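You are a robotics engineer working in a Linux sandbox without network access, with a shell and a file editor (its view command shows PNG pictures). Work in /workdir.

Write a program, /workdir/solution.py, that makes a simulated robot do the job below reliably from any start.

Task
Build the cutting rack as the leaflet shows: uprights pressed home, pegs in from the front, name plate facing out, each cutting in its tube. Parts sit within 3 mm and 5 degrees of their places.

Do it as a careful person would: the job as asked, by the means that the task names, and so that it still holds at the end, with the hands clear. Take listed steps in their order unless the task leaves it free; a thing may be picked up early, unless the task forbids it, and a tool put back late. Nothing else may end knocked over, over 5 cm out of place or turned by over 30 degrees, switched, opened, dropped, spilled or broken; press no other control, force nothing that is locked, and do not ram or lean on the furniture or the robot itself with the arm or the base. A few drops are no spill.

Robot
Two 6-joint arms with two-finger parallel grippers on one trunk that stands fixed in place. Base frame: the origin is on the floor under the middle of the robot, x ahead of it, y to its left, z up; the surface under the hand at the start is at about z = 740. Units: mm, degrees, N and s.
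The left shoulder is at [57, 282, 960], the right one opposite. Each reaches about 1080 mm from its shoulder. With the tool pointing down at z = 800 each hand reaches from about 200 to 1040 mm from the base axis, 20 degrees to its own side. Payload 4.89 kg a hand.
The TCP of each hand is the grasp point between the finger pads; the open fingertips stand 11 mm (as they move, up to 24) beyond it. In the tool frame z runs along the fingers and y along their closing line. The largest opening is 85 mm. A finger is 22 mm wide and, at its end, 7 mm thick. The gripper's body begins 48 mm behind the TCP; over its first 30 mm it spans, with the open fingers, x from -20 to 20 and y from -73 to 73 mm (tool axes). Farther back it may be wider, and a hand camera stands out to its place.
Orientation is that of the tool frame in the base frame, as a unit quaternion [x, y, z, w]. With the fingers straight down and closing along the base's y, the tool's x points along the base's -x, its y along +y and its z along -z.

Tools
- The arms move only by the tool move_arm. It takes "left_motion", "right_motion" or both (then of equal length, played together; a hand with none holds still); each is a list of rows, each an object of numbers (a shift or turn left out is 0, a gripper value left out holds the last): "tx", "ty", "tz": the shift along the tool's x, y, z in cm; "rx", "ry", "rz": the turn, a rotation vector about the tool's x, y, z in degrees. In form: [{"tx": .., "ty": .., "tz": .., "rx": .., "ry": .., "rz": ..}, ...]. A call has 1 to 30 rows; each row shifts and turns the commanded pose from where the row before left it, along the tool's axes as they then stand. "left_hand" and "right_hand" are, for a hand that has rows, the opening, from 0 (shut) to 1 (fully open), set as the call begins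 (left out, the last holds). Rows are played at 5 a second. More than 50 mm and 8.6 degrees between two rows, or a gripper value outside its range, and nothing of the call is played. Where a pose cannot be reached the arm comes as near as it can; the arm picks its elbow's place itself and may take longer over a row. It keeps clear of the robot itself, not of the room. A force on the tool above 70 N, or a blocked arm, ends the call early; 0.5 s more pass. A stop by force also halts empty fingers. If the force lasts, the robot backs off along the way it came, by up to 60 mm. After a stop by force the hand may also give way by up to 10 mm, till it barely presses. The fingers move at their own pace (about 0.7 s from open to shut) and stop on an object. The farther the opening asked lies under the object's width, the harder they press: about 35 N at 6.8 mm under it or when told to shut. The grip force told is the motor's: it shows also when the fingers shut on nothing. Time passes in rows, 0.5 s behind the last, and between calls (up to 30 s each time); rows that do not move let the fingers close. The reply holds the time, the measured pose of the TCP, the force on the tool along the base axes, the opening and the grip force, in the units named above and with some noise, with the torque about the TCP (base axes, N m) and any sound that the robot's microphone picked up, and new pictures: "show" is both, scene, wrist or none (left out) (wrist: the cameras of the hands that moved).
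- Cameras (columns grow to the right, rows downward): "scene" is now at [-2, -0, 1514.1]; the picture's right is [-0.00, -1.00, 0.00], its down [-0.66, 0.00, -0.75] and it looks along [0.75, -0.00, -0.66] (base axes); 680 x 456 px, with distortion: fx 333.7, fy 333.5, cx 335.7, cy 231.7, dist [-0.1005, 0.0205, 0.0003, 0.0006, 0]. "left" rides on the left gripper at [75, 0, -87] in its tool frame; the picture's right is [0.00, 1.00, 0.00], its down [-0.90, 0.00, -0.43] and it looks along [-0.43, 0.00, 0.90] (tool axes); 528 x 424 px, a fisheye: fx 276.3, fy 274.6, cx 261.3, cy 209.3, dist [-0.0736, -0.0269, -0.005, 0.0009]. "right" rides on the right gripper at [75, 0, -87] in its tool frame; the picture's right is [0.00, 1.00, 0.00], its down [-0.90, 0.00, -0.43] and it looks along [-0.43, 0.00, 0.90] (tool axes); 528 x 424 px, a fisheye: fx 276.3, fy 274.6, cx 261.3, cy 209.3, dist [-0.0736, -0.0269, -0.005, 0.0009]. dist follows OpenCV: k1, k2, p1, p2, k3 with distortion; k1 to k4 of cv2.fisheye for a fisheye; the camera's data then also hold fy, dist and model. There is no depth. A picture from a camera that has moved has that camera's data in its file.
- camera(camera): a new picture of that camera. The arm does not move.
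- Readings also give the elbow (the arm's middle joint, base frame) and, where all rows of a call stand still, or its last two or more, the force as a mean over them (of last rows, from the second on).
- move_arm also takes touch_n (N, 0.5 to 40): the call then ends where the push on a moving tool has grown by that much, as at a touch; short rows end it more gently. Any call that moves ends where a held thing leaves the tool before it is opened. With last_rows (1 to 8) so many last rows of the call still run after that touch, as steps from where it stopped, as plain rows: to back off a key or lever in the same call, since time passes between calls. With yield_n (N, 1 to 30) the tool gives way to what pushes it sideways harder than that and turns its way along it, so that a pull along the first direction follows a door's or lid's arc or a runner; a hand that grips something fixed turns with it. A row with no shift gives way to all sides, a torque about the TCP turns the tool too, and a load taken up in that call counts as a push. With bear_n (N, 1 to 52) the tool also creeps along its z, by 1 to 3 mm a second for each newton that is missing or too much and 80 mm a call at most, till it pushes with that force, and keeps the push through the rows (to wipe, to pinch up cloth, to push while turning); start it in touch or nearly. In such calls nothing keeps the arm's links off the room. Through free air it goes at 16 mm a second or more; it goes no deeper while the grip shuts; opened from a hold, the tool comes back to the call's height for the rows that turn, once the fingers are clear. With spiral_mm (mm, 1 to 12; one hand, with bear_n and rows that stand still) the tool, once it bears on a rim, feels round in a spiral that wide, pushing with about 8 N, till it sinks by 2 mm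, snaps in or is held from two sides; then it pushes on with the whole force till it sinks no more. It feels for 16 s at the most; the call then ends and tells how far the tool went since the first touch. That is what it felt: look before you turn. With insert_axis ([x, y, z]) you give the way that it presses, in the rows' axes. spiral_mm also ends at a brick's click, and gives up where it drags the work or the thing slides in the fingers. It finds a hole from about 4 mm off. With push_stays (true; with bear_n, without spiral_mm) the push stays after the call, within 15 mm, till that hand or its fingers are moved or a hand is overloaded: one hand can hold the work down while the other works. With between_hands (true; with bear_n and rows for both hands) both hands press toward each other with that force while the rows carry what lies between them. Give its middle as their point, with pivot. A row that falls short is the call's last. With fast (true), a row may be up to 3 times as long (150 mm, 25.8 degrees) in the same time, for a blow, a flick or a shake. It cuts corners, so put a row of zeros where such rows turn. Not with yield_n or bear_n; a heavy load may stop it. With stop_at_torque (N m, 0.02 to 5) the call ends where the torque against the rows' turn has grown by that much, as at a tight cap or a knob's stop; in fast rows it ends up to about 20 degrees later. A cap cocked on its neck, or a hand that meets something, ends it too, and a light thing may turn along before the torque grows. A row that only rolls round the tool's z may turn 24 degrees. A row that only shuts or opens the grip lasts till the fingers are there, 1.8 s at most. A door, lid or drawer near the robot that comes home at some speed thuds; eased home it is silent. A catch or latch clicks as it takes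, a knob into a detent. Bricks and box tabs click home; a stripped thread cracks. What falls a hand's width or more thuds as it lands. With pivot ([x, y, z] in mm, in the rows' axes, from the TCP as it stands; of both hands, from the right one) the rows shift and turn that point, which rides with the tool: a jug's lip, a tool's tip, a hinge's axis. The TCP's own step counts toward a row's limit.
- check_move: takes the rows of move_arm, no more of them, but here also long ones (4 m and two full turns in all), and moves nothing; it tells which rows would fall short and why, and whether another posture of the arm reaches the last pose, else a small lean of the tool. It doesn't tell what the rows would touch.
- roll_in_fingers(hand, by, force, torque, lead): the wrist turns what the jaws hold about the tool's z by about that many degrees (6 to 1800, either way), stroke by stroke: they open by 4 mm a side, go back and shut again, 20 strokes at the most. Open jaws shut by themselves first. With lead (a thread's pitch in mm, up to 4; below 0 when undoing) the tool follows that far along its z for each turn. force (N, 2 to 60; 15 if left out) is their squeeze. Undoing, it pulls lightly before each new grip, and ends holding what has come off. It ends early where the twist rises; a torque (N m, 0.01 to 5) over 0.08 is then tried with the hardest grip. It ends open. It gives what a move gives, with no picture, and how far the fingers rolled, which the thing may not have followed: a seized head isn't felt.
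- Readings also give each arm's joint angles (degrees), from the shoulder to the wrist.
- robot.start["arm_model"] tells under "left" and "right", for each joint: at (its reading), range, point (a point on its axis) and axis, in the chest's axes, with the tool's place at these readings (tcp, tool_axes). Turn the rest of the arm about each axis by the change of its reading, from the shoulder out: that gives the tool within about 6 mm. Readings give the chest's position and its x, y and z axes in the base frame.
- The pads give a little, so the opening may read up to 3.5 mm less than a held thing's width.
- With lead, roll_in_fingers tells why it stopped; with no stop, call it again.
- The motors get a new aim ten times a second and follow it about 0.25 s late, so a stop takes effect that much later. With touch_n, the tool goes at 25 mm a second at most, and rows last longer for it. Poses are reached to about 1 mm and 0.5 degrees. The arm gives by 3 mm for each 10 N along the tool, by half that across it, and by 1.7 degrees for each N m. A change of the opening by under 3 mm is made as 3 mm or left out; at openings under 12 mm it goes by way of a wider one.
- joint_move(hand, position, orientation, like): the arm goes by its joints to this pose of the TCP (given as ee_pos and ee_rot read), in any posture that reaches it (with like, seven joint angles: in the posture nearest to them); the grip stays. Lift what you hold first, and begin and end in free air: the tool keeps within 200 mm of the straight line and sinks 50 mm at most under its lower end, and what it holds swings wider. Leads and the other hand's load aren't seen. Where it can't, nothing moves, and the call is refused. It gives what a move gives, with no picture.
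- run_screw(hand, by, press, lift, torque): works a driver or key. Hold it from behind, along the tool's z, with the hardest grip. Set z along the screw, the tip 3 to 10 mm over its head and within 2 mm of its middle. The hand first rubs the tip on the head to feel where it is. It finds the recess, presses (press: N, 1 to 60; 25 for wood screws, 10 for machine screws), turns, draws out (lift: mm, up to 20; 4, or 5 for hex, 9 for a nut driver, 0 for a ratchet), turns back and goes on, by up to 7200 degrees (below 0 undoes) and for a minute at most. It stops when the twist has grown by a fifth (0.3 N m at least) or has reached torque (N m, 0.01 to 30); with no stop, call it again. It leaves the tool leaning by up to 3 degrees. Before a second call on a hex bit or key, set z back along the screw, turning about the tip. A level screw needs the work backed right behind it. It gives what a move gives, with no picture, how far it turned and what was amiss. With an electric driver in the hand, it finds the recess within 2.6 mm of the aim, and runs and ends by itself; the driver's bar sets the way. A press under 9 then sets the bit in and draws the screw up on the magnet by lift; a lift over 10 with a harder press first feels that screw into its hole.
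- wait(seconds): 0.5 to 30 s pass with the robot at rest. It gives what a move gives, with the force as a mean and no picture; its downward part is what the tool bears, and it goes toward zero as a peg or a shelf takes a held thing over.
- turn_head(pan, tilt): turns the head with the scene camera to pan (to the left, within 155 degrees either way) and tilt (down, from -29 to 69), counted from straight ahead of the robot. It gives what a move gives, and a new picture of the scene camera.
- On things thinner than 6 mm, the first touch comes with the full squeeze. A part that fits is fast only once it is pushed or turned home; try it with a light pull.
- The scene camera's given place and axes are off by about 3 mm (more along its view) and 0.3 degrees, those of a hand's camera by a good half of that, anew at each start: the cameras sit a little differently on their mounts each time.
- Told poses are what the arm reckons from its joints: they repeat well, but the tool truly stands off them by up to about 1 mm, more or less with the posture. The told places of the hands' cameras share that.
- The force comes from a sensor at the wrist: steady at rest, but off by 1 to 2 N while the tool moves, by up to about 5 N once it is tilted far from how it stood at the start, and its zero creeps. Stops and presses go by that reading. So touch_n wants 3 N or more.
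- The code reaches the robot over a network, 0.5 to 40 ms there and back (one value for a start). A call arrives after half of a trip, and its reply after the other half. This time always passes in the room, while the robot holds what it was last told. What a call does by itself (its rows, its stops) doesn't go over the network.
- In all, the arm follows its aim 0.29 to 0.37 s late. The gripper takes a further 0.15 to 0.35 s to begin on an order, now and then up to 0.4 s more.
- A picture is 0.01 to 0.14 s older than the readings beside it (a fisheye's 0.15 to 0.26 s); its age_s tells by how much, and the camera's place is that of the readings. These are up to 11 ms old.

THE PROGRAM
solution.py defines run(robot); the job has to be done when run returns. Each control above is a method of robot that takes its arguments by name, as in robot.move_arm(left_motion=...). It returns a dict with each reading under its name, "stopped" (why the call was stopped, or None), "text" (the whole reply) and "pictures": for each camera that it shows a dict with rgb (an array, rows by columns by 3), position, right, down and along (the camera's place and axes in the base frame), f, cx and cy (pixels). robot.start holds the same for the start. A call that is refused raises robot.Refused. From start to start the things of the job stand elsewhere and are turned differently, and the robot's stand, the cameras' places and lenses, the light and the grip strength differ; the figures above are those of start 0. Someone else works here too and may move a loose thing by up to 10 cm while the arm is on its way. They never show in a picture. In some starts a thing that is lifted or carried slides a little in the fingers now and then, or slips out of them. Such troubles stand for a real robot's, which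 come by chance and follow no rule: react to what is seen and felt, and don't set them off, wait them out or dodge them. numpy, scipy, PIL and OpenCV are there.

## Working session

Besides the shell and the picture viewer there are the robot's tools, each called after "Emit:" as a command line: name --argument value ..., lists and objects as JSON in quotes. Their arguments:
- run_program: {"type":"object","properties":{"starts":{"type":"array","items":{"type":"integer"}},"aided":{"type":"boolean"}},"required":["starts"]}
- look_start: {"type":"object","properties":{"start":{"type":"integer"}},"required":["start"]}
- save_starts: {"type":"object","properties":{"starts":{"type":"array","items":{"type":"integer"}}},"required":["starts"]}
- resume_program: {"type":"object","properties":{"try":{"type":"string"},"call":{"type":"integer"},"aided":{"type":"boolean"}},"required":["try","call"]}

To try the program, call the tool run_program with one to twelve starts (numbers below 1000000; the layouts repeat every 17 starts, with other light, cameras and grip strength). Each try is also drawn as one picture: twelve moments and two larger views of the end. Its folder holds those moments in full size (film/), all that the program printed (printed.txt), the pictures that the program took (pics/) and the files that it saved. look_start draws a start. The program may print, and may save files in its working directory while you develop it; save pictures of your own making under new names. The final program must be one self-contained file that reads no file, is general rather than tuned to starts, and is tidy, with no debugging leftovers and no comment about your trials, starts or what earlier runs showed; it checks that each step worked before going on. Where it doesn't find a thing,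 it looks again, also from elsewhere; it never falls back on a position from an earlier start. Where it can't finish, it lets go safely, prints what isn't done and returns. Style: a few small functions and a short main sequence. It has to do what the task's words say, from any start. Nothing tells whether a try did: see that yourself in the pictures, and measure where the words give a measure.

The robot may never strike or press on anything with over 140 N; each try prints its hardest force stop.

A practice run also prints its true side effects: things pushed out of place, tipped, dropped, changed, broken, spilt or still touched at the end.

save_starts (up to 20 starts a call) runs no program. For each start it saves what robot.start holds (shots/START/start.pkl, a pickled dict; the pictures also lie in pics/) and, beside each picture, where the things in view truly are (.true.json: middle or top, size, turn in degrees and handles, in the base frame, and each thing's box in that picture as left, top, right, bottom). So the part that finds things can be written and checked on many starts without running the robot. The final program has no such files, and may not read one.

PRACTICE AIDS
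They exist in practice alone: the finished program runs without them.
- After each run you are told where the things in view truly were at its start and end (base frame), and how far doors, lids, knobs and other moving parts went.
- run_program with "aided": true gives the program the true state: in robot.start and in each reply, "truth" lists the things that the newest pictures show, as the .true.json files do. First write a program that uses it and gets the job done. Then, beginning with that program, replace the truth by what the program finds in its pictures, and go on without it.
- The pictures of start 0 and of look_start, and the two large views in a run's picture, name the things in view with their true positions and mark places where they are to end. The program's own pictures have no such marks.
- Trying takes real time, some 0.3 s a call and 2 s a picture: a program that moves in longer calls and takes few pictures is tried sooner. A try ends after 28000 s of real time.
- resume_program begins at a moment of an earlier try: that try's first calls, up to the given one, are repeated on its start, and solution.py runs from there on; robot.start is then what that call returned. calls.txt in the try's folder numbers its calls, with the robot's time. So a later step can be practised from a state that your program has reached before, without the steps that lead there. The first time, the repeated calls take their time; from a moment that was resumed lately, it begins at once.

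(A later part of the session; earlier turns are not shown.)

```bash
cd /workdir; wc -l src/*.py; cat src/a_geo.py src/b_shapes*.py
```

```text
  115 src/a_geo.py
   58 src/b_shapes.py
   20 src/b_shapes2.py
  153 src/b_shapes3.py
  259 src/c_view.py
   91 src/d_bench.py
  114 src/e_arm.py
   89 src/f_job.py
  444 src/g_job.py
 1343 total
"""Builds the cutting rack of the leaflet.

Every thing on the table is a small model: boxes for clearance and sight lines, edges for
measuring. Colour finds a thing, its edges fix its pose. Each part is measured before it is
gripped, in the fingers, and again in its place. Units are mm, degrees and N; poses are 4x4.
"""
from collections import Counter
from contextlib import suppress
from dataclasses import dataclass
from functools import cached_property, lru_cache
from itertools import islice, product
from operator import itemgetter

import cv2
import numpy as np
from numpy.linalg import inv, norm
from scipy.ndimage import gaussian_filter1d, maximum_filter
from scipy.optimize import linear_sum_assignment
from scipy.spatial.transform import Rotation

TABLE = 740.0
BENCH = np.array([(540, -650), (1120, 650)])
PLAN, PLAN_STEP = BENCH + [(-90, -120), (90, 120)], 2.5
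X, Y, Z = np.eye(3)
CUBE = np.array(list(product((-1, 1), repeat=3)))
NO_BOXES = np.zeros((0, 4, 4))


class Trouble(Exception):
    """A step went otherwise than planned."""


# ---------------------------------------------------------------- geometry

def pose(position=(0, 0, 0), rotvec=(0, 0, 0)):
    result = np.eye(4)
    result[:3, :3] = Rotation.from_rotvec(rotvec, degrees=True).as_matrix()
    result[:3, 3] = position
    return result


def at(x=0, y=0, z=0, yaw=0):
    return pose((x, y, z), (0, 0, yaw))


DOWN = pose(rotvec=(0, 180, 0))


def apply(frame, points):
    return points @ frame[:3, :3].T + frame[:3, 3]


def unit(vectors):
    return vectors / (norm(vectors, axis=-1, keepdims=True) + 1e-9)


def rotvec(frame):
    return Rotation.from_matrix(frame[:3, :3]).as_rotvec(degrees=True)


def yaw_of(frame):
    return np.degrees(np.arctan2(frame[1, 0], frame[0, 0]))


def distance(a, b):
    return norm(a[:3, 3] - b[:3, 3])


def angle(a, b):
    return norm(rotvec(inv(a) @ b))


def turn(rotvec, centre):
    return pose(centre, rotvec) @ pose(np.negative(centre))


def box(x, y, z):
    """The matrix that maps the cube -1..1 to a box; each side is a range or a half width."""
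    spans = np.array([(-s, s) if np.isscalar(s) else s for s in (x, y, z)], float)
    return at(*spans.mean(1)) @ np.diag([*abs(spans[:, 1] - spans[:, 0]) / 2, 1])


def grown(boxes, margin):
    half = norm(boxes[:, :3, :3], axis=1, keepdims=True)
    result = boxes.copy()
    result[:, :3, :3] *= np.maximum(half + margin, 0.2) / half
    return result


def gaps(some, others):
    """The gap between each of some boxes and each of the others, or less; below 0 they overlap."""
    a, b = np.broadcast_arrays(some[:, None, :3], others[None, :, :3])
    result = (abs(a[..., 3] - b[..., 3]) - abs(a[..., :3]).sum(-1) - abs(b[..., :3]).sum(-1)).max(-1)
    near = result < 10
    a, b = a[near], b[near]
    edges_a, edges_b = (unit(m[..., :3].swapaxes(1, 2)) for m in (a, b))
    across = np.cross(edges_a[:, :, None], edges_b[:, None]).reshape(-1, 9, 3)
    axes = np.concatenate([edges_a, edges_b, unit(across + 1e-6)], axis=1)
    apart = abs(axes @ (a[..., 3:] - b[..., 3:]))[..., 0]
    result[near] = (apart - abs(axes @ a[..., :3]).sum(-1) - abs(axes @ b[..., :3]).sum(-1)).max(-1)
    return result


def hidden(eye, points, boxes):
    """Tells for each point whether one of the boxes lies between it and the eye."""
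    result = np.zeros(points.shape[:-1], bool)
    for to_cube in inv(boxes):
        start = apply(to_cube, eye)
        way = apply(to_cube, points) - start + 1e-12
        low, high = (-1 - start) / way, (1 - start) / way
        enter, leave = np.minimum(low, high).max(-1), np.maximum(low, high).min(-1)
        result |= (enter < leave) & (enter < 1) & (leave > 0)
    return result


# ---------------------------------------------------------------- shapes
# An edge is a row of samples, each a point, the edge's direction and its two faces' normals.

SQUARE = np.array([(1, -1), (1, 1), (-1, 1), (-1, -1)])
ROUND = np.array([(np.cos(a), np.sin(a)) for a in np.radians(np.arange(0, 360, 15))])


def edge(start, end, normal_a, normal_b):
    length = norm(end - start)
    count = int(np.clip(length / 3, 1, 6 + length / 12))
    return [(start + (end - start) * (i + 1) / (count + 1), unit(end - start), normal_a, normal_b)
            for i in range(count)]


def shell(outline, *levels):
    """The edges of a solid that has the outline at each level (z, half size in x, half size in y)."""
    levels = [(levels[0][0], 0, 0), *levels, (levels[-1][0], 0, 0)]
    rings = np.array([[(a * u, b * v, z) for u, v in outline] for z, a, b in levels], float)
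    ahead = np.roll(rings, -1, axis=1)
    faces = unit(np.cross(ahead[1:] - rings[:-1], rings[1:] - ahead[:-1]))
    samples = []
    for i, k in product(range(1, len(levels) - 1), range(len(outline))):
        samples += edge(rings[i, k], ahead[i, k], faces[i - 1, k], faces[i, k])
        if i < len(levels) - 2 and levels[i + 1][0] - levels[i][0] > 4:
            samples += edge(rings[i, k], rings[i + 1, k], faces[i, k - 1], faces[i, k])
    return np.array(samples)


def hole(outline, a, b, x=0, y=0, z=0):
    """The rim of a hole in an upward face."""
    ring = np.array([(x + a * u, y + b * v, z) for u, v in outline], float)
    return np.array([sample for p, q in zip(ring, np.roll(ring, -1, axis=0))
                     for sample in edge(p, q, Z, np.zeros(3))])


def moved(frame, edges):
    result = edges @ frame[:3, :3].T
    result[:, 0] += frame[:3, 3]
    return result


def slab(a, b, low, high, x=0):
    return moved(at(x), shell(SQUARE, (low, a, b), (high, a, b)))


def grips(width, centres, yaws, depths, pitches, leans=(0,), shift=0, frame=np.eye(4)):
    """Ways to hold a part, each (cost, width, tool pose in the part's frame).

    The pads meet the part at a centre (x, y, z, cost), that deep from their tips. Pitch turns
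    the tool about its closing line, lean tilts that line, and a pitched pad meets the part
    nearer to its lower corner by `shift` for each degree.
    """
    ways = []
    for (*centre, cost), yaw, depth, pitch, lean in product(centres, yaws, depths, pitches, leans):
        tool = frame @ at(*centre, yaw) @ DOWN @ pose(rotvec=(lean, 0, 0)) @ pose(rotvec=(0, pitch, 0))
        cost += (lean / 5) ** 2 + (max(depths) - depth) / 3
        ways.append((cost, width, tool @ at(shift * pitch, 0, depth - fingertip(width))))
    return ways
def fingertip(opening):
    """How far the fingertips stand beyond the TCP."""
    return np.sqrt(57 ** 2 - (opening / 2 - 5.7) ** 2) - 32.5


@lru_cache
def hand_boxes(opening):
    """The gripper in its tool frame: fingers and links, then palm, body, lamp and camera."""
    gap, tip = opening / 2, fingertip(opening)
    finger = [box(11, (gap, gap + 7.5), (tip - 38, tip)),
              box(8, (gap + 7, gap + 13.5), (tip - 38, tip - 4)),
              box(19.5, (gap, gap + 14), (tip - 56, tip - 33)),
              box(14, (gap + 13, gap + 31), (tip - 52, tip - 36)),
              box(19.5, (0.85 * gap, gap + 34), (tip - 66, tip - 52)),
              box(19.5, (0, 58 + gap / 3), (-95, tip - 66))]
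    body = [box(20, 42, (-100, -48)), box(38, 38, (-290, -78)),
            box((-58, -30), 20, (-122, -81)), box((60, 101), 22, (-118, -82))]
    return np.array([*finger, *(at(yaw=180) @ part for part in finger), *body])


# ---------------------------------------------------------------- the kit
# A thing's frame has z up, x from the rack's front to its back and y along the rack.
# Colours are log(red / green), log(blue / green) and log(green), less those of the table.

@dataclass(eq=False)
class Kind:
    name: str
    boxes: list
    edges: list
    colour: tuple = None
    grain: float = 11       # the step of the search for it
    yaws: float = 45        # how far from square it may stand
    grips: list = ()
    swing: float = 1        # how far it may turn as it slides between the pads
    touch: float = 12       # the push that ends a stroke into its seat
    least_fit: float = 0.5  # the share of its edges that must show
    tender: slice = slice(0)    # the boxes that the fingers must keep off
    alike: tuple = ()       # the axes about which half a turn leaves its shape the same

    @cached_property
    def corners(self):
        return np.concatenate([apply(part, CUBE) for part in self.boxes])

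    @cached_property
    def middle(self):
        return (self.corners.min(0) + self.corners.max(0)) / 2

    @cached_property
    def levers(self):
        """How far it reaches from each axis through its middle."""
        return np.array([norm(np.cross(self.corners - self.middle, axis), axis=1).max() for axis in (X, Y, Z)])

    @cached_property
    def twins(self):
        return [np.eye(4), *(turn(180 * axis, self.middle) for axis in self.alike)]


DARK_WOOD, LIGHT_WOOD, GREEN_PAINT = (0.42, -0.28, -0.55), (0.31, -0.36, 0.1), (-0.23, -0.34, -0.15)
PLATE_FACES = (0.14, -0.18, 0.05), (-0.05, -0.16, -0.85)
LEAVES = {"pothos": (0.02, -0.95), "inch plant": (0.46, 0.23), "coleus": (1.05, -0.16)}
PLANT_ORDER = ["pothos", "inch plant", "coleus"] * 2
TUBE_YS, UPRIGHT_YS = (130, 78, 26, -26, -78, -130), (175, -175)
ALONG_X, ALONG_Y = (90, -90), (0, 180)
PITCHES, STEEP = range(-50, 51, 10), [side * pitch for side in (1, -1) for pitch in range(35, 121, 5)]


def rail(name, window, colour):
    edges = [slab(26, 200, 0, 8), *(hole(ROUND, 13.1, 13.1, 0, y, 8) for y in TUBE_YS),
             *(hole(SQUARE, window, 13.5, 0, y, 8) for y in UPRIGHT_YS)]
    centres = [(0, y, 4, (y / 38) ** 2) for y in range(-156, 157, 26)]
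    return Kind(name, [box(26, 200, (0, 8))], edges, colour, swing=4, alike=(X, Y, Z),
                grips=grips(52, centres, ALONG_X, (8, 6), range(-40, 41, 10), range(-12, 13, 3), shift=0.12)
                + grips(52, [(0, y, z, cost + 8) for _, y, z, cost in centres], ALONG_X, (3, 1.5), (0,), (-6, 0, 6)))


BASE = Kind("base", [box(40, 200, (0, 24)), box((-39, -26), 47, (24, 32))],
            [slab(40, 200, 0, 24), *(hole(ROUND, 13.1, 13.1, 5, y, 24) for y in TUBE_YS),
             *(hole(SQUARE, 8.35, 13.35, 5, y, 24) for y in UPRIGHT_YS)], DARK_WOOD, least_fit=0.4)
RAILS = DARK_RAIL, GREEN_RAIL = rail("dark rail", 16.5, DARK_WOOD), rail("green rail", 8.5, GREEN_PAINT)
REST = Kind("rail rest", [box(35, (96, 112), (0, 12)), box(35, (-112, -96), (0, 12)), box(10, 96, (0, 5))],
            [], LIGHT_WOOD)
HOLDER = Kind("tube holder", [box((-125, 125), 33, (0, 30))], [slab(125, 33, 0, 30)], LIGHT_WOOD)
BLOCK = Kind("cutting block", [box(90, 35, (0, 75))], [slab(90, 35, 0, 75)], LIGHT_WOOD, yaws=90)
STAND = Kind("plate stand", [box(20, 50, (0, 12)), box(6.5, 47, (12, 20))], [slab(20, 50, 0, 12)],
             LIGHT_WOOD, grain=6, yaws=90)
UPRIGHT = Kind(
    "upright",
    [box(8, 13, (-16, 0)), box(24, 13, (0, 24.7)), box(16, 13, (24.7, 70)), box(8, 13, (70, 104))],
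    [shell(SQUARE, (-16, 6, 11), (-14, 8, 13), (0, 8, 13)), slab(24, 13, 0, 24.7),
     shell(SQUARE, (24.7, 16, 13), (66.6, 16, 13), (70, 14, 11)),
     shell(SQUARE, (70, 8, 13), (100, 8, 13), (104, 5.6, 10.6)),
     *(moved(pose((0, 0, 84), (0, side, 0)), hole(SQUARE, 6.6, 6.5, z=8)) for side in (90, -90))],
    LIGHT_WOOD, alike=(Z,),
    grips=grips(26, [(0, 0, 85, 0)], ALONG_Y, (18,), PITCHES)
    + grips(26, [(0, 0, 50, 8)], ALONG_Y, (8, 4), STEEP) + grips(32, [(0, 0, 50, 8)], ALONG_X, (8, 4), STEEP))
PEG = Kind(
    "peg", [box((-18, 0), 10, (0, 18)), box((0, 30), 6, (0, 12))],
    [slab(8.5, 9.7, 0.3, 17.3, x=-9.4),
     moved(pose((0, 0, 6.1), (0, 90, 0)), shell(SQUARE, (-0.9, 5.9, 5.9), (27.2, 5.9, 5.9), (30, 3.5, 3.5)))],
    DARK_WOOD, grain=4, yaws=180, swing=4,
    grips=grips(20, [(-13.5, 0, 10, 0)], ALONG_Y, (8, 6, 4), PITCHES)
    + grips(48, [(6, 0, 6, 2)], ALONG_X, (4.5, 3), PITCHES, shift=0.15)
    + [way for roll in (0, 90, 180, 270)
       for way in grips(18 if roll % 180 else 20, [(-9, 0, 9, 8)], ALONG_Y, (0, -1.5), range(-55, 56, 5),
                        frame=turn((roll, 0, 0), (0, 0, 9)))])
PLATE = Kind("name plate", [box(1.5, 40, (0, 30))], [slab(1.5, 40, 0, 30)], least_fit=0.4, alike=(X, Y, Z),
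             grips=grips(80, [(x, 0, 22, abs(x) / 4) for x in (0, -4, -7)], ALONG_Y, (8, 6), PITCHES)
             + grips(80, [(0, 0, 22, 8)], ALONG_Y, (0.6,), (-45, 45), shift=-0.232))
TUBE = Kind("tube", [box(10.3, 10.3, (0, 120))], [hole(ROUND, r, r, z=120.3) for r in (12.4, 10.8)], swing=0.2, least_fit=0.6,
            grips=grips(25, [(0, 0, 108, 0)], range(0, 360, 30), (13, 10, 7), range(-30, 31, 10)))
CUTTING = Kind(
    "cutting", [box(3, 3, (-66, -12)), box(8, 8, (-12, 0)), box(11.3, 11.3, (0, 11)),
                box(3, 18.5, (15, 44)), box(3, 12, (44, 54)), box(3, 7, (54, 62))],
    [shell(ROUND, (0, 13.5, 13.8), (11.6, 13.3, 13.6))], swing=0.6, touch=5, least_fit=0.25, tender=slice(3, None),
    grips=grips(28, [(0, 0, 6, 0)], [side + yaw for side in ALONG_X for yaw in range(-30, 31, 10)],
                (4.5, 3.5, 2.5), range(-42, 43, 7), (0, 4, -4), shift=0.18))


@dataclass(eq=False)
class Seat:
    """A place on the table (no owner), on a thing or in a hand, and the straight way out of it."""
    owner: object
    place: np.ndarray
    way: tuple = (0, 0, 30)

    @property
    def frame(self):
        return np.eye(4) if self.owner is None else self.owner.pose

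    @property
    def pose(self):
        return self.frame @ self.place

    @property
    def exit(self):
        return pose(self.frame[:3, :3] @ self.way)


@dataclass(eq=False)
class Thing:
    kind: Kind
    seat: Seat
    plant: str = None
    snags: tuple = ()       # the grips that have failed on it

    @property
    def pose(self):
        return self.seat.pose

    @pose.setter
    def pose(self, value):
        self.seat = Seat(self.seat.owner, inv(self.seat.frame) @ value, self.seat.way)

    @property
    def boxes(self):
        return self.pose @ np.array(self.kind.boxes)

    @property
    def edges(self):
        return moved(self.pose, np.concatenate(self.kind.edges))

    @property
    def root(self):
        return self.seat.owner.root if isinstance(self.seat.owner, Thing) else self


CONTENTS = {
    HOLDER: [(UPRIGHT, at(85, 0, 30), 30), *((TUBE, at(x, 0, 8), 35) for x in (-100, -45, 10))],
    BLOCK: [(CUTTING, at(x, 0, 75), 74) for x in (-60, 0, 60)],
    STAND: [(PLATE, at(z=12), 20)],
}
```

```bash
cd /workdir; cat src/c_view.py src/d_bench.py
```

```text
# ---------------------------------------------------------------- seeing

class View:
    """A picture with its camera's pose, and the boxes of the hands that stand in it."""

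    def __init__(self, picture, mount, hands):
        self.lens, self.hands = picture, hands
        self.rgb = picture["rgb"].astype(np.float32)
        axes = np.column_stack([picture[name] for name in ("right", "down", "along")])
        self.pose = pose(picture["position"], rotvec(axes)) @ mount

    @property
    def eye(self):
        return self.pose[:3, 3]

    def project(self, points, mount=np.eye(4)):
        x, y, z = np.moveaxis(apply(inv(self.pose @ mount), points), -1, 0)
        k = self.lens["dist"]
        if self.lens["model"] == "fisheye":
            radius = np.hypot(x, y) + 1e-9
            off = np.minimum(np.arctan2(radius, z), 1.2)
            scale = off * np.polyval([*k[::-1], 1], off ** 2) / radius
            u, v = x * scale, y * scale
        else:
            x, y = x / z, y / z
            r2 = x * x + y * y
            scale = np.polyval([k[4], k[1], k[0], 1], r2)
            u = x * scale + 2 * k[2] * x * y + k[3] * (r2 + 2 * x * x)
            v = y * scale + 2 * k[3] * x * y + k[2] * (r2 + 2 * y * y)
        return np.stack([self.lens["cx"] + self.lens["f"] * u, self.lens["cy"] + self.lens["fy"] * v], -1)

    def shows(self, points, boxes):
        """Tells which points lie in the picture, hidden neither by the boxes nor by a hand."""
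        pixels = self.project(points)
        inside = ((pixels > 4) & (pixels < np.array(self.rgb.shape[1::-1]) - 5)).all(-1)
        ahead = unit(points - self.eye) @ self.pose[:3, 2] > 0.55
        return inside & ahead & ~hidden(self.eye, points, np.concatenate([boxes, self.hands]))

    def sample(self, pixels):
        return cv2.remap(self.rgb, pixels.astype(np.float32), None, cv2.INTER_CUBIC,
                         borderMode=cv2.BORDER_REPLICATE)

    def colours(self, points):
        """The colours that the picture has at a grid of points; NaN where it doesn't show them."""
        red, green, blue = np.moveaxis(np.log(self.sample(self.project(points)).clip(0) + 8), -1, 0)
        return np.where(self.shows(points, NO_BOXES)[..., None], np.dstack([red - green, blue - green, green]), np.nan)

    @cached_property
    def table_colour(self):
        colours = self.colours(table_grid(BENCH, 5))
        blueness = colours[..., 1] - colours[..., 0]
        return np.median(colours[blueness >= np.nanpercentile(blueness, 66)], axis=0)

    @cached_property
    def plan(self):
        """The picture's colours laid out on the table's plane, less the table's."""
        return self.colours(table_grid(PLAN, PLAN_STEP)) - self.table_colour

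    def cells(self, points):
        """The row and column in the plan where points show."""
        sight = points - self.eye
        ground = self.eye[:2] + sight[..., :2] * (TABLE - self.eye[2]) / sight[..., 2:]
        return np.rint((ground - PLAN[0]) / PLAN_STEP).astype(np.int32)

    def likeness(self, colour, boxes):
        """How much the plan looks like that colour, from 0 to 1; NaN where the boxes cover it."""
        hue, off = np.array(colour[:2]), self.plan - colour
        share = self.plan[..., :2] @ hue / (hue @ hue)
        aside = off[..., :2] @ unit(hue[::-1] * (1, -1))
        image = np.clip(1.5 * share - 0.2, 0, 1) * np.exp(-(aside / 0.25) ** 2 - (off[..., 2] / 1.1) ** 2)
        for part in boxes:
            self.paint(image, part, np.nan)
        return image

    def evidence(self, colours, things):
        """How much more the plan has one of the colours than that of the known things, and their tops."""
        known = np.full((*self.plan.shape[:2], 4), (0, 0, 0, TABLE))
        for thing in sorted(things, key=lambda thing: highest(thing.boxes)):
            for part in grown(thing.boxes, 0 if thing.kind.colour else 3):
                self.paint(known, part, (*(thing.kind.colour or [np.nan] * 3), highest(part[None])))
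        bare = cv2.erode(np.uint8(norm(self.plan[..., :2], axis=2) < 0.07), np.ones((5, 5)))
        table = cv2.fillConvexPoly(np.zeros_like(bare), cv2.convexHull(np.argwhere(bare)[:, ::-1].copy()), 1)
        *own, usual = (norm((self.plan - other) * (1, 1, 0.3), axis=2) for other in (*colours, known[..., :3]))
        contrast = 2 * (usual - np.min(own, axis=0)) / (usual + np.min(own, axis=0))
        return np.nan_to_num(contrast).clip(-1, 1) * table, known[..., 3]

    def paint(self, image, part, value):
        cv2.fillConvexPoly(image, cv2.convexHull(self.cells(apply(part, CUBE))[:, ::-1].copy()), value)


def table_grid(area, step):
    return np.dstack(np.broadcast_arrays(*np.ix_(*(np.arange(*span, step) for span in area.T)), TABLE))


def pick_out(image, cells):
    return image[tuple(np.moveaxis(cells.clip(0, np.array(image.shape[:2]) - 1), -1, 0))]


def sightings(kind, rest, views, boxes, area):
    """Poses on the table where the colour steps as it would at the kind's outline, best first."""
    edges = moved(rest, np.concatenate(kind.edges))
    edges = edges[norm(edges[:, 2] + edges[:, 3], axis=1) > 1.1]
    middle = edges[:, 0].mean(0)
    edges[:, 0] -= middle
    endwise = abs(edges[:, 2, 0] + edges[:, 3, 0]) > abs(edges[:, 2, 1] + edges[:, 3, 1])
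    edges = np.concatenate([half[np.linspace(0, len(half) - 1, 24).astype(int)]
                            for half in (edges[endwise], edges[~endwise])])
    spots = table_grid(area, kind.grain).reshape(-1, 3) + middle * Z
    step = np.degrees(1.4 * kind.grain / norm(edges[:, 0, :2], axis=1).max())
    yaws = np.arange(-kind.yaws, kind.yaws, step)
    total, count = np.zeros((2, len(yaws), len(spots)))
    for view in views:
        image = view.likeness(kind.colour, boxes)
        near = pick_out(maximum_filter(image > 0.5, kind.grain), view.cells(spots))
        for i, yaw in enumerate(yaws):
            points, _, face_a, face_b = moved(at(yaw=yaw), edges).swapaxes(0, 1)
            outward = (face_a + face_b) * (0.4 * kind.grain + 0.5)
            inner, outer = (pick_out(image, view.cells(spots[near, None] + points + k * outward)) for k in (-1, 1))
            a, b = ((view.eye - spots[near]) @ face.T - (points * face).sum(1) for face in (face_a, face_b))
            rise = np.where(a * b < 0, inner - outer, np.nan)
            total[i, near] += np.nansum(rise, axis=1)
            count[i, near] += np.isfinite(rise).sum(1)
    scores = total / (count + 15)
    while scores.max() > 0.2:
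        i, j = np.unravel_index(np.argmax(scores), scores.shape)
        yield scores[i, j], at(*spots[j], yaws[i]) @ at(*-middle) @ rest
        scores[np.ix_(abs(yaws - yaws[i]) < 2.5 * step, norm(spots - spots[j], axis=1) < 2.5 * kind.grain)] = 0


def tumbles(kind, views, things, last):
    """Poses, however turned, where a part that fell from its last pose would explain the views; best first."""
    colours = PLATE_FACES if kind is PLATE else [kind.colour]
    rng, maps = np.random.default_rng(0), [view.evidence(colours, things) for view in views]
    points, along, face_a, face_b = rng.permutation(np.concatenate(kind.edges))[:80].swapaxes(0, 1)
    inward = np.where(face_b.any(1, keepdims=True), -face_a - face_b, 3 * np.cross(along, face_a))
    skin = points + inward - kind.middle

    def score(points):
        total = np.zeros(points.shape[:-1])
        for view, (image, tops) in zip(views, maps):
            cells = view.cells(points)
            total += pick_out(image, cells) * (points[..., 2] > pick_out(tops, cells))
        return np.where(points[..., 2] > TABLE, total / len(views), -1)

    spots = rng.uniform((*last[:2, 3] - 150, TABLE), (*last[:2, 3] + 150, TABLE + 110), (100000, 3))
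    spots = spots[np.argsort(-score(spots))[:1200]]
    turns, scores = Rotation.random(len(spots), rng).as_matrix(), np.full(len(spots), -np.inf)
    turns[::3] = last[:3, :3]
    for size in np.geomspace(30, 3, 150):
        steps = size * rng.normal(size=(2, *spots.shape)) * rng.random((2, *spots.shape)) ** 2
        new_spots, new_turns = spots + steps[0], turns @ Rotation.from_rotvec(steps[1] / kind.levers).as_matrix()
        new = score(new_spots[:, None] + skin @ new_turns.swapaxes(1, 2)).mean(1)
        better = new > scores
        spots[better], turns[better], scores[better] = new_spots[better], new_turns[better], new[better]
        keep = np.argsort(-scores)[:round(0.985 * len(spots))]
        spots, turns, scores = spots[keep], turns[keep], scores[keep]
    given = []
    for spot, axes in zip(spots[scores > 0.2], turns):
        place = pose(spot, rotvec(axes)) @ at(*-kind.middle)
        place = min((place @ twin for twin in kind.twins), key=lambda twin: angle(twin, last))
        if all(angle(place, other) > 20 or distance(place, other) > 15 for other in given):
            given.append(place)
            yield place


def visible_edges(view, edges, boxes):
    """The samples of the edges that a view shows; of a round face only the outline counts."""
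    sight = unit(view.eye - edges[:, 0])
    facing = np.einsum("nij,nj->ni", edges[:, 2:], sight)
    smooth = (edges[:, 2] * edges[:, 3]).sum(1) > 0.9
    keep = np.where(smooth, facing.prod(1) < 0, facing.max(1) > 0.15)
    keep &= abs((sight * edges[:, 1]).sum(1)) < 0.98
    return edges[keep][view.shows(edges[keep, 0], boxes)]


def contrast_across(view, pixels, along, across, offsets, blur):
    """How clearly an edge runs at each offset across each sample, from 0 to 1."""
    lines = pixels[:, None] + offsets[:, None] * across[:, None]
    profile = np.mean([view.sample(lines + k * along[:, None]) for k in (-1.5, -0.5, 0.5, 1.5)], 0)
    step = offsets[1] - offsets[0]
    slope = norm(gaussian_filter1d(profile, blur / step, axis=1, order=1), axis=2) / step
    return slope / (slope + 4 + 0.02 * profile.mean(2))


def probe(shown, trace, x, reach):
    """Looks across the edges up to `reach` pixels to either side of where parameters x put them.

    Gives the offsets, the contrast there, and how each sample moves with each parameter.
    """
    offsets = np.linspace(-reach - 1.5, reach + 1.5, 61)
    contrast, motion = [], []
    for view, edges in shown:
        pixels = trace(x, view, edges[:, 0])
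        along = unit(trace(x, view, edges[:, 0] + 0.1 * edges[:, 1]) - pixels)
        across = along[:, ::-1] * (-1, 1)
        contrast.append(contrast_across(view, pixels, along, across, offsets, max(0.6, reach / 20)))
        motion.append(np.transpose([((trace(x + d, view, edges[:, 0]) - pixels) * across).sum(1) * 100
                                    for d in np.eye(len(x)) / 100]))
    return offsets, np.concatenate(contrast), np.concatenate(motion)


def best_jump(offsets, contrast, motion, scale):
    """Of many steps of about that scale, the one that lays most samples on edges."""
    steps = np.random.default_rng(0).normal(size=(3000, motion.shape[1])) * scale
    steps[0] = 0
    index = np.rint((steps @ motion.T - offsets[0]) / (offsets[1] - offsets[0]))
    index = np.clip(index, 0, len(offsets) - 1).astype(int)
    score = maximum_filter(contrast, (1, 3))[np.arange(len(contrast)), index].mean(1)
    return steps[np.argmax(score - 0.002 * (steps ** 2).sum(1))]


def nearest_edges(offsets, contrast, reach):
    """For each sample the offset of the edge that it belongs to, and that edge's contrast."""
    before, here, after = contrast[:, :-2], contrast[:, 1:-1], contrast[:, 2:]
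    peaks = here * (here >= before) * (here > after)
    best = np.argmax(peaks * np.exp(-(offsets[1:-1] / reach) ** 2), axis=1)
    a, b, c, strength = (v[np.arange(len(best)), best] for v in (before, here, after, peaks))
    fine = np.clip((a - c) / (2 * (a - 2 * b + c) - 1e-9), -1, 1)
    return offsets[1:-1][best] + fine * (offsets[1] - offsets[0]), strength


def align(edges, views, boxes, frame, spread):
    """Fits edges (base frame) to the views.

    `spread` says how far they may shift and turn about the axes of `frame`, and with six more
    values how far the camera may on its mount. Gives the edges' motion, the mount's, and the
    share of the visible samples that then lie on an edge.
    """
    free = np.flatnonzero(spread)

    def motions(x):
        full = np.zeros(12)
        full[free] = x * np.asarray(spread)[free]
        return frame @ pose(full[:3], full[3:6]) @ inv(frame), pose(full[6:9], full[9:])

    def trace(x, view, points):
        motion, mount = motions(x)
        return view.project(apply(motion, points), mount)

    shown = [(view, visible_edges(view, edges, boxes)) for view in views]
    shown = [(view, seen) for view, seen in shown if len(seen) >= 12]
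    x = np.zeros(len(free))
    if not shown:
        return *motions(x), 0.0
    sway = np.percentile(norm(probe(shown, trace, x, 1)[2], axis=1), 80)
    for scale in (1, 0.5, 0.25, 0.12):
        if sway * scale > 1:
            x += best_jump(*probe(shown, trace, x, 3 * sway * scale), scale)
    for reach in (2.5, 1.8, 1.5):
        offsets, contrast, motion = probe(shown, trace, x, reach)
        miss, strength = nearest_edges(offsets, contrast, reach)
        for _ in range(5):
            weight = strength ** 2 / (1 + (miss / (reach / 3.5)) ** 2) ** 2
            step = np.linalg.solve(motion.T * weight @ motion + np.eye(len(x)), motion.T @ (weight * miss) - x)
            x, miss = x + step, miss - motion @ step
    pixels_per_mm = np.concatenate([view.lens["f"] / norm(seen[:, 0] - view.eye, axis=1) for view, seen in shown])
    return *motions(x), np.mean((abs(miss) < np.maximum(0.8, 0.55 * pixels_per_mm)) & (strength > 0.3))


# ---------------------------------------------------------------- what stands where

TABLE_BOX = box((400, 1300), 900, (TABLE - 40, TABLE))
IN_SEAT = (0.7, 0.7, 0.5, 1, 1, 1)
GOOD_FIT = 0.5


def on_table(kind, reach):
    """The spread of a thing that stands on the table and may be about `reach` off."""
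    radius = max(norm(part[:2, :3].sum(1)) for part in kind.boxes)
    return reach, reach, 0, 0, 0, np.degrees(reach / radius)


def around(thing, reach):
    return thing.pose[:2, 3] + np.array([[-reach], [reach]])


class Bench:
    """The things on the table, as last measured."""

    def __init__(self):
        self.things = []

    def all(self, kind):
        return [thing for thing in self.things if thing.kind is kind]

    def family(self, thing):
        return [thing] + [t for child in self.things if child.seat.owner is thing for t in self.family(child)]

    def boxes(self, without=()):
        return np.concatenate([NO_BOXES, *(t.boxes for t in self.things if t not in without)])

    def add(self, kind, place):
        thing = Thing(kind, Seat(None, place))
        self.things += [thing, *(Thing(part, Seat(thing, seat, (0, 0, rise)))
                                 for part, seat, rise in CONTENTS.get(kind, ()))]
        return thing

    def fit(self, thing, views, spread, frame=None, least_fit=None):
        """Moves a thing, with what it carries, onto its edges in the views; tells how well they fit."""
        edges = np.concatenate([t.edges for t in self.family(thing)])
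        frame = at(*thing.pose[:3, 3]) if frame is None else frame
        motion, _, support = align(edges, views, grown(self.boxes(), -1.5), frame, spread)
        if support > (thing.kind.least_fit if least_fit is None else least_fit):
            thing.pose = motion @ thing.pose
        return support

    def search(self, thing, views, area=BENCH):
        """Looks for a thing anywhere in an area of the table; tells whether it is found."""
        kind, before, others = thing.kind, thing.seat, self.boxes(without=self.family(thing))
        rest = at(z=12 if kind in RAILS else 0)
        close = [view for view in views if len(view.hands)] or views
        best = 0, before
        for score, place in islice(sightings(kind, rest, views, others, area), 4):
            thing.seat = Seat(None, place)
            support = min(self.fit(thing, close, on_table(kind, reach)) for reach in (0.5 * kind.grain, 1))
            if support > GOOD_FIT and gaps(thing.boxes, np.array([TABLE_BOX, *others])).min() > -4:
                best = max(best, (support + 0.5 * score, thing.seat), key=lambda entry: entry[0])
        thing.seat = best[1]
        return best[1] is not before

    def trace(self, part, views, last):
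        """Looks for a part that fell from its last pose, however it lies; tells whether it is found."""
        kind, others = part.kind, [thing for thing in self.things if thing is not part]
        solid = np.array([TABLE_BOX, *self.boxes(without=[part])])

        def refined(place):
            part.seat = Seat(None, place)
            for reach in (2.5, 1, 0.5):
                spread = reach * np.array((1, 1, 1, *np.degrees(1 / kind.levers)))
                support = self.fit(part, views, spread, part.pose @ at(*kind.middle), least_fit=0)
            rests = gaps(part.boxes, solid).min() < 3 and lowest(part.boxes) > TABLE - 3
            return support * rests, part.pose

        fits = [(0, last), *map(refined, islice(tumbles(kind, views, others, last), 10))]
        best, long_axis = max(fits, key=itemgetter(0))[1], np.eye(3)[np.argmin(kind.levers)]
        fits += [refined(best @ turn(roll * long_axis, kind.middle)) for roll in (90, 180, 270) if kind is PEG]
        support, best = max(fits, key=itemgetter(0))
        part.seat = Seat(None, settled(kind, best, solid) if support > 0.6 else at())
        return support > 0.6


def settled(kind, place, solid):
    """The pose of a fallen part, made to lie flat and to touch what is under it where it nearly does."""
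    axis = np.argmax(abs(place[2, :3]))
    lean = np.cross(place[:3, axis] * np.sign(place[2, axis]), Z)
    flat = turn(np.degrees(lean), apply(place, kind.middle)) @ place
    if norm(apply(flat - place, kind.corners), axis=1).max() < 2.5:
        place = flat
    gap = gaps(place @ kind.boxes, solid).min()
    return at(z=-gap if gap > -3 else 0) @ place
```

```bash
cd /workdir; cat src/e_arm.py src/f_job.py
```

```text
# ---------------------------------------------------------------- the arms

WRIST_BEHIND_TCP, WRIST_LINK, WRIST_ASIDE, ARM_LENGTH, ROLL_LIMIT = 242, 100, 134, 808, 168


def tool_at(x, y, z, lean_x=0, lean_y=0, yaw=0):
    return pose((x, y, z), (lean_x, lean_y, 0)) @ at(yaw=yaw) @ DOWN


class Arm:
    """One arm: where it is, what it can reach, and its moves."""

    def __init__(self, robot, side):
        self.robot, self.side, self.sign = robot, side, 1 if side == "left" else -1
        start = robot.start
        self.shoulder = start["chest position"] + start["arm_model"][side]["point"][0] @ np.array(start["chest axes"])
        self.mount = np.eye(4)
        self.read(start)

    def read(self, reply):
        rotation = Rotation.from_quat(reply[self.side + "_ee_rot"])
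        self.pose = pose(reply[self.side + "_ee_pos"], rotation.as_rotvec(degrees=True))
        self.opening, self.grip_force = reply[self.side + "_opening"], reply[self.side + "_grip_force"]

    def settle(self):
        self.read(self.robot.wait(seconds=0.5))
        return self

    def posture(self, tools):
        """For tool poses: the forearm's end from the shoulder, the wrist's link and side, its roll."""
        along = tools[..., :3, 2]
        wrist = tools[..., :3, 3] - WRIST_BEHIND_TCP * along - self.shoulder
        heading = np.arctan2(wrist[..., 1], wrist[..., 0])
        heading += self.sign * np.arcsin(WRIST_ASIDE / norm(wrist[..., :2], axis=-1).clip(WRIST_ASIDE))
        left = np.stack([-np.sin(heading), np.cos(heading), 0 * heading], -1)
        link = unit(np.cross(along, left))
        roll = np.degrees(np.arctan2(*(-(link * tools[..., :3, axis]).sum(-1) for axis in (1, 0))))
        return wrist + self.sign * WRIST_ASIDE * left - WRIST_LINK * link, link, left, roll

    def spare(self, tools):
        """How much reach is left at tool poses; below 0 they are out of reach."""
        forearm, _, _, roll = self.posture(tools)
        return np.where(abs(roll) < ROLL_LIMIT, ARM_LENGTH - norm(forearm, axis=-1), -100)

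    def within_reach(self, tool):
        """The pose, drawn in toward the shoulder as far as need be."""
        forearm = self.posture(tool)[0]
        excess = norm(forearm[:2]) - np.sqrt(ARM_LENGTH ** 2 - forearm[2] ** 2)
        return pose(-max(0, excess) * unit(forearm * (1, 1, 0))) @ tool

    def boxes(self, tools, opening):
        """The hand, the wrist and the forearm's end at tool poses."""
        forearm, link, left, _ = self.posture(tools)
        frames = np.zeros((2, *tools.shape))
        frames[..., 3, 3] = 1
        for frame, (x, y) in zip(frames, ((link, -self.sign * left), (unit(-forearm), left))):
            frame[..., :3, :] = np.stack([x, y, np.cross(x, y), self.shoulder + forearm], -1)
        parts = [tools @ part for part in hand_boxes(opening)]
        return np.stack([*parts, frames[0] @ box(55, (0, 190), 55), frames[1] @ box((-55, 300), 55, 55)], -3)

    def line(self, start, end, step):
        """Poses from start to end, about a step apart, that don't wind the wrist past its stop."""
        ends = []
        for tool in (start, end):
            lean = unit(np.cross(-Z, tool[:3, 2])) * np.degrees(np.arccos(np.clip(-tool[2, 2], -1, 1)))
            yaw = yaw_of(pose(rotvec=-lean) @ tool @ DOWN)
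            ends.append([*tool[:3, 3], *lean[:2], yaw + 360 * round((self.posture(tool)[3] - yaw) / 360)])
        change = np.subtract(*ends)
        count = int(max(norm(change[:3]) / step, norm(change[3:]) / min(7, step / 2))) + 1
        return [tool_at(*values) for values in np.linspace(*ends, count + 1)[1:]]

    def follow(self, path, **options):
        """Moves through the poses; gives the reason if the move ends early."""
        for first in range(0, len(path), 30):
            poses = [self.pose, *path[first:first + 30]]
            steps = [inv(a) @ b for a, b in zip(poses, poses[1:])]
            rows = [dict(zip(("tx", "ty", "tz", "rx", "ry", "rz"), map(float, (*s[:3, 3] / 10, *rotvec(s)))))
                    for s in steps]
            try:
                reply = self.robot.move_arm(**{self.side + "_motion": rows}, **options)
            except self.robot.Refused as refusal:
                return str(refusal)
            self.read(reply)
            if reply["stopped"] or distance(self.pose, poses[-1]) > 15:
                return reply["stopped"] or "fell short"
        return None

    def slide(self, goal, step=4, **options):
        return self.follow(self.line(self.pose, goal, step), **options)

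    def shift(self, by, step=4, **options):
        return self.slide(pose(by) @ self.pose, step, **options)

    def feel_in(self):
        """Feels round for the hole that the held part has just missed."""
        self.follow([self.pose] * 5, bear_n=8, spiral_mm=3.5, insert_axis=(-self.pose[2, :3]).tolist())

    def grip(self, opening):
        self.follow([self.pose], **{self.side + "_hand": float(np.clip(opening / 85, 0, 1))})

    def clasp(self, width):
        """Shuts the fingers on a soft thing only until they just bear on it."""
        for opening in width - np.arange(1.7, 4, 0.7):
            self.grip(opening)
            if np.mean([self.settle().grip_force for _ in range(3)]) > 0.35:
                return
            self.grip(opening + 4)

    def look(self):
        self.settle()
        picture = self.robot.camera(camera=self.side)["pictures"][self.side]
        return View(picture, self.mount, self.pose @ hand_boxes(self.opening)[:-1])


# ---------------------------------------------------------------- planning

@dataclass
class Plan:
    """An arm's grip on a part: the tool's pose in the part's frame, and the fingers' opening."""
    cost: float
    arm: Arm = None
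    tool: np.ndarray = None
    width: float = 0
    opening: float = 0

    @property
    def holds(self):
        return self.arm.opening > self.width - 4.5


def crowding(boxes, obstacles):
    """For each row of boxes a cost that grows as they near the obstacles; endless where they touch."""
    near = gaps(boxes.reshape(-1, 4, 4), obstacles).reshape(len(boxes), -1)
    return np.where(near.min(1) < 0.6, np.inf, (np.maximum(0, 1 - near / 8) ** 2).sum(1) / 3)


def plan_grip(bench, arms, part, start, goal, limit=np.inf):
    """The best way to take a part from one seat to another with a single grip; no arm if none is under the limit."""
    costs, widths, tools = map(np.array, zip(*part.kind.grips))
    for snag in part.snags:
        costs = costs + 5 * (abs((tools - snag) / (0.25, 0.25, 0.25, 15)).max((1, 2)) < 1)
    poses = np.array([start.pose, goal.pose, start.exit @ start.pose, goal.exit @ goal.pose])[:, None] @ tools
    tilt = np.degrees(np.arccos(np.clip(-poses[..., 2, 2], -1, 1))).max(0)
    others = [TABLE_BOX, *bench.boxes(without=[part])]
    stations = []   # the part's pose, the hand's rise over it, whether the hand is open
    for seat in (start, goal):
        stations += [(seat.pose, 0, False), *((seat.pose, rise, True) for rise in (0, 25, 50))]
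    stations += [(pose(share * goal.exit[:3, 3]) @ goal.pose, 0, False) for share in (0.4, 1)]
    best = Plan(limit)
    for arm, width, (slack, extra) in product(arms, set(widths), ((14, 0), (7, 1.5))):
        spare, roll = arm.spare(poses).min(0), abs(arm.posture(poses)[3]).max(0)
        total = costs + extra + (tilt / 12) ** 2 + (roll / 130) ** 2 + 2 * np.exp(-spare / 12) + np.exp(-spare / 100)
        total[(spare < 0) | (tilt > 56) | (widths != width)] = np.inf
        wide = min(85, width + slack)
        for batch in np.array_split(np.argsort(total), len(total) // 40 + 1):
            for place, rise, is_open in stations:
                batch = batch[total[batch] < best.cost]
                if len(batch):
                    hand = arm.boxes(at(z=rise) @ place @ tools[batch], wide if is_open else width)
                    total[batch] += crowding(hand, np.array([*others, *(place @ part.kind.boxes)[part.kind.tender]]))
            for i in batch:
                if total[i] < best.cost:
                    best = Plan(total[i], arm, tools[i], width, wide)
    return best


def lowest(boxes):
    return (boxes[:, 2, 3] - abs(boxes[:, 2, :3]).sum(1)).min()


def highest(boxes):
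    return (boxes[:, 2, 3] + abs(boxes[:, 2, :3]).sum(1)).max()


def plan_route(bench, arm, goal):
    """Poses that take the hand and its load to the goal: straight if near, else over everything."""
    load = [thing for thing in bench.things if thing.seat.owner is arm]
    carried = np.concatenate([NO_BOXES, *(inv(arm.pose) @ thing.boxes for thing in load)])
    obstacles = np.array([TABLE_BOX, *bench.boxes(without=load)])

    def moving(tool):
        return np.concatenate([arm.boxes(tool, round(arm.opening)), tool @ carried])

    def raised(tool, margin):
        return at(z=max(0, max(highest(obstacles), TABLE + 140) + margin - lowest(moving(tool)))) @ tool

    def path(corners, step):
        return [arm.within_reach(tool) for a, b in zip([arm.pose, *corners], corners) for tool in arm.line(a, b, step)]

    def clearance(tools):
        return min(gaps(moving(tool), obstacles).min() for tool in tools)

    at_ends = clearance([arm.pose, goal])
    routes = [[goal]] if distance(arm.pose, goal) < 110 and at_ends > 0 else []
    routes += [[raised(arm.pose, margin), raised(goal, margin), goal] for margin in (25, 5, -25, -55)]
    for needed in (min(8, at_ends - 0.5), min(0.5, at_ends - 0.5)):
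        for corners in routes:
            if clearance(path(corners, 14)) > needed:
                tools = [arm.pose, *path(corners, 30)]
                return [tool for leg in zip(tools, tools[1:]) for tool in arm.line(*leg, 8 if clearance(leg) < 12 else 40)]
    raise Trouble("there is no free way for the hand")
```

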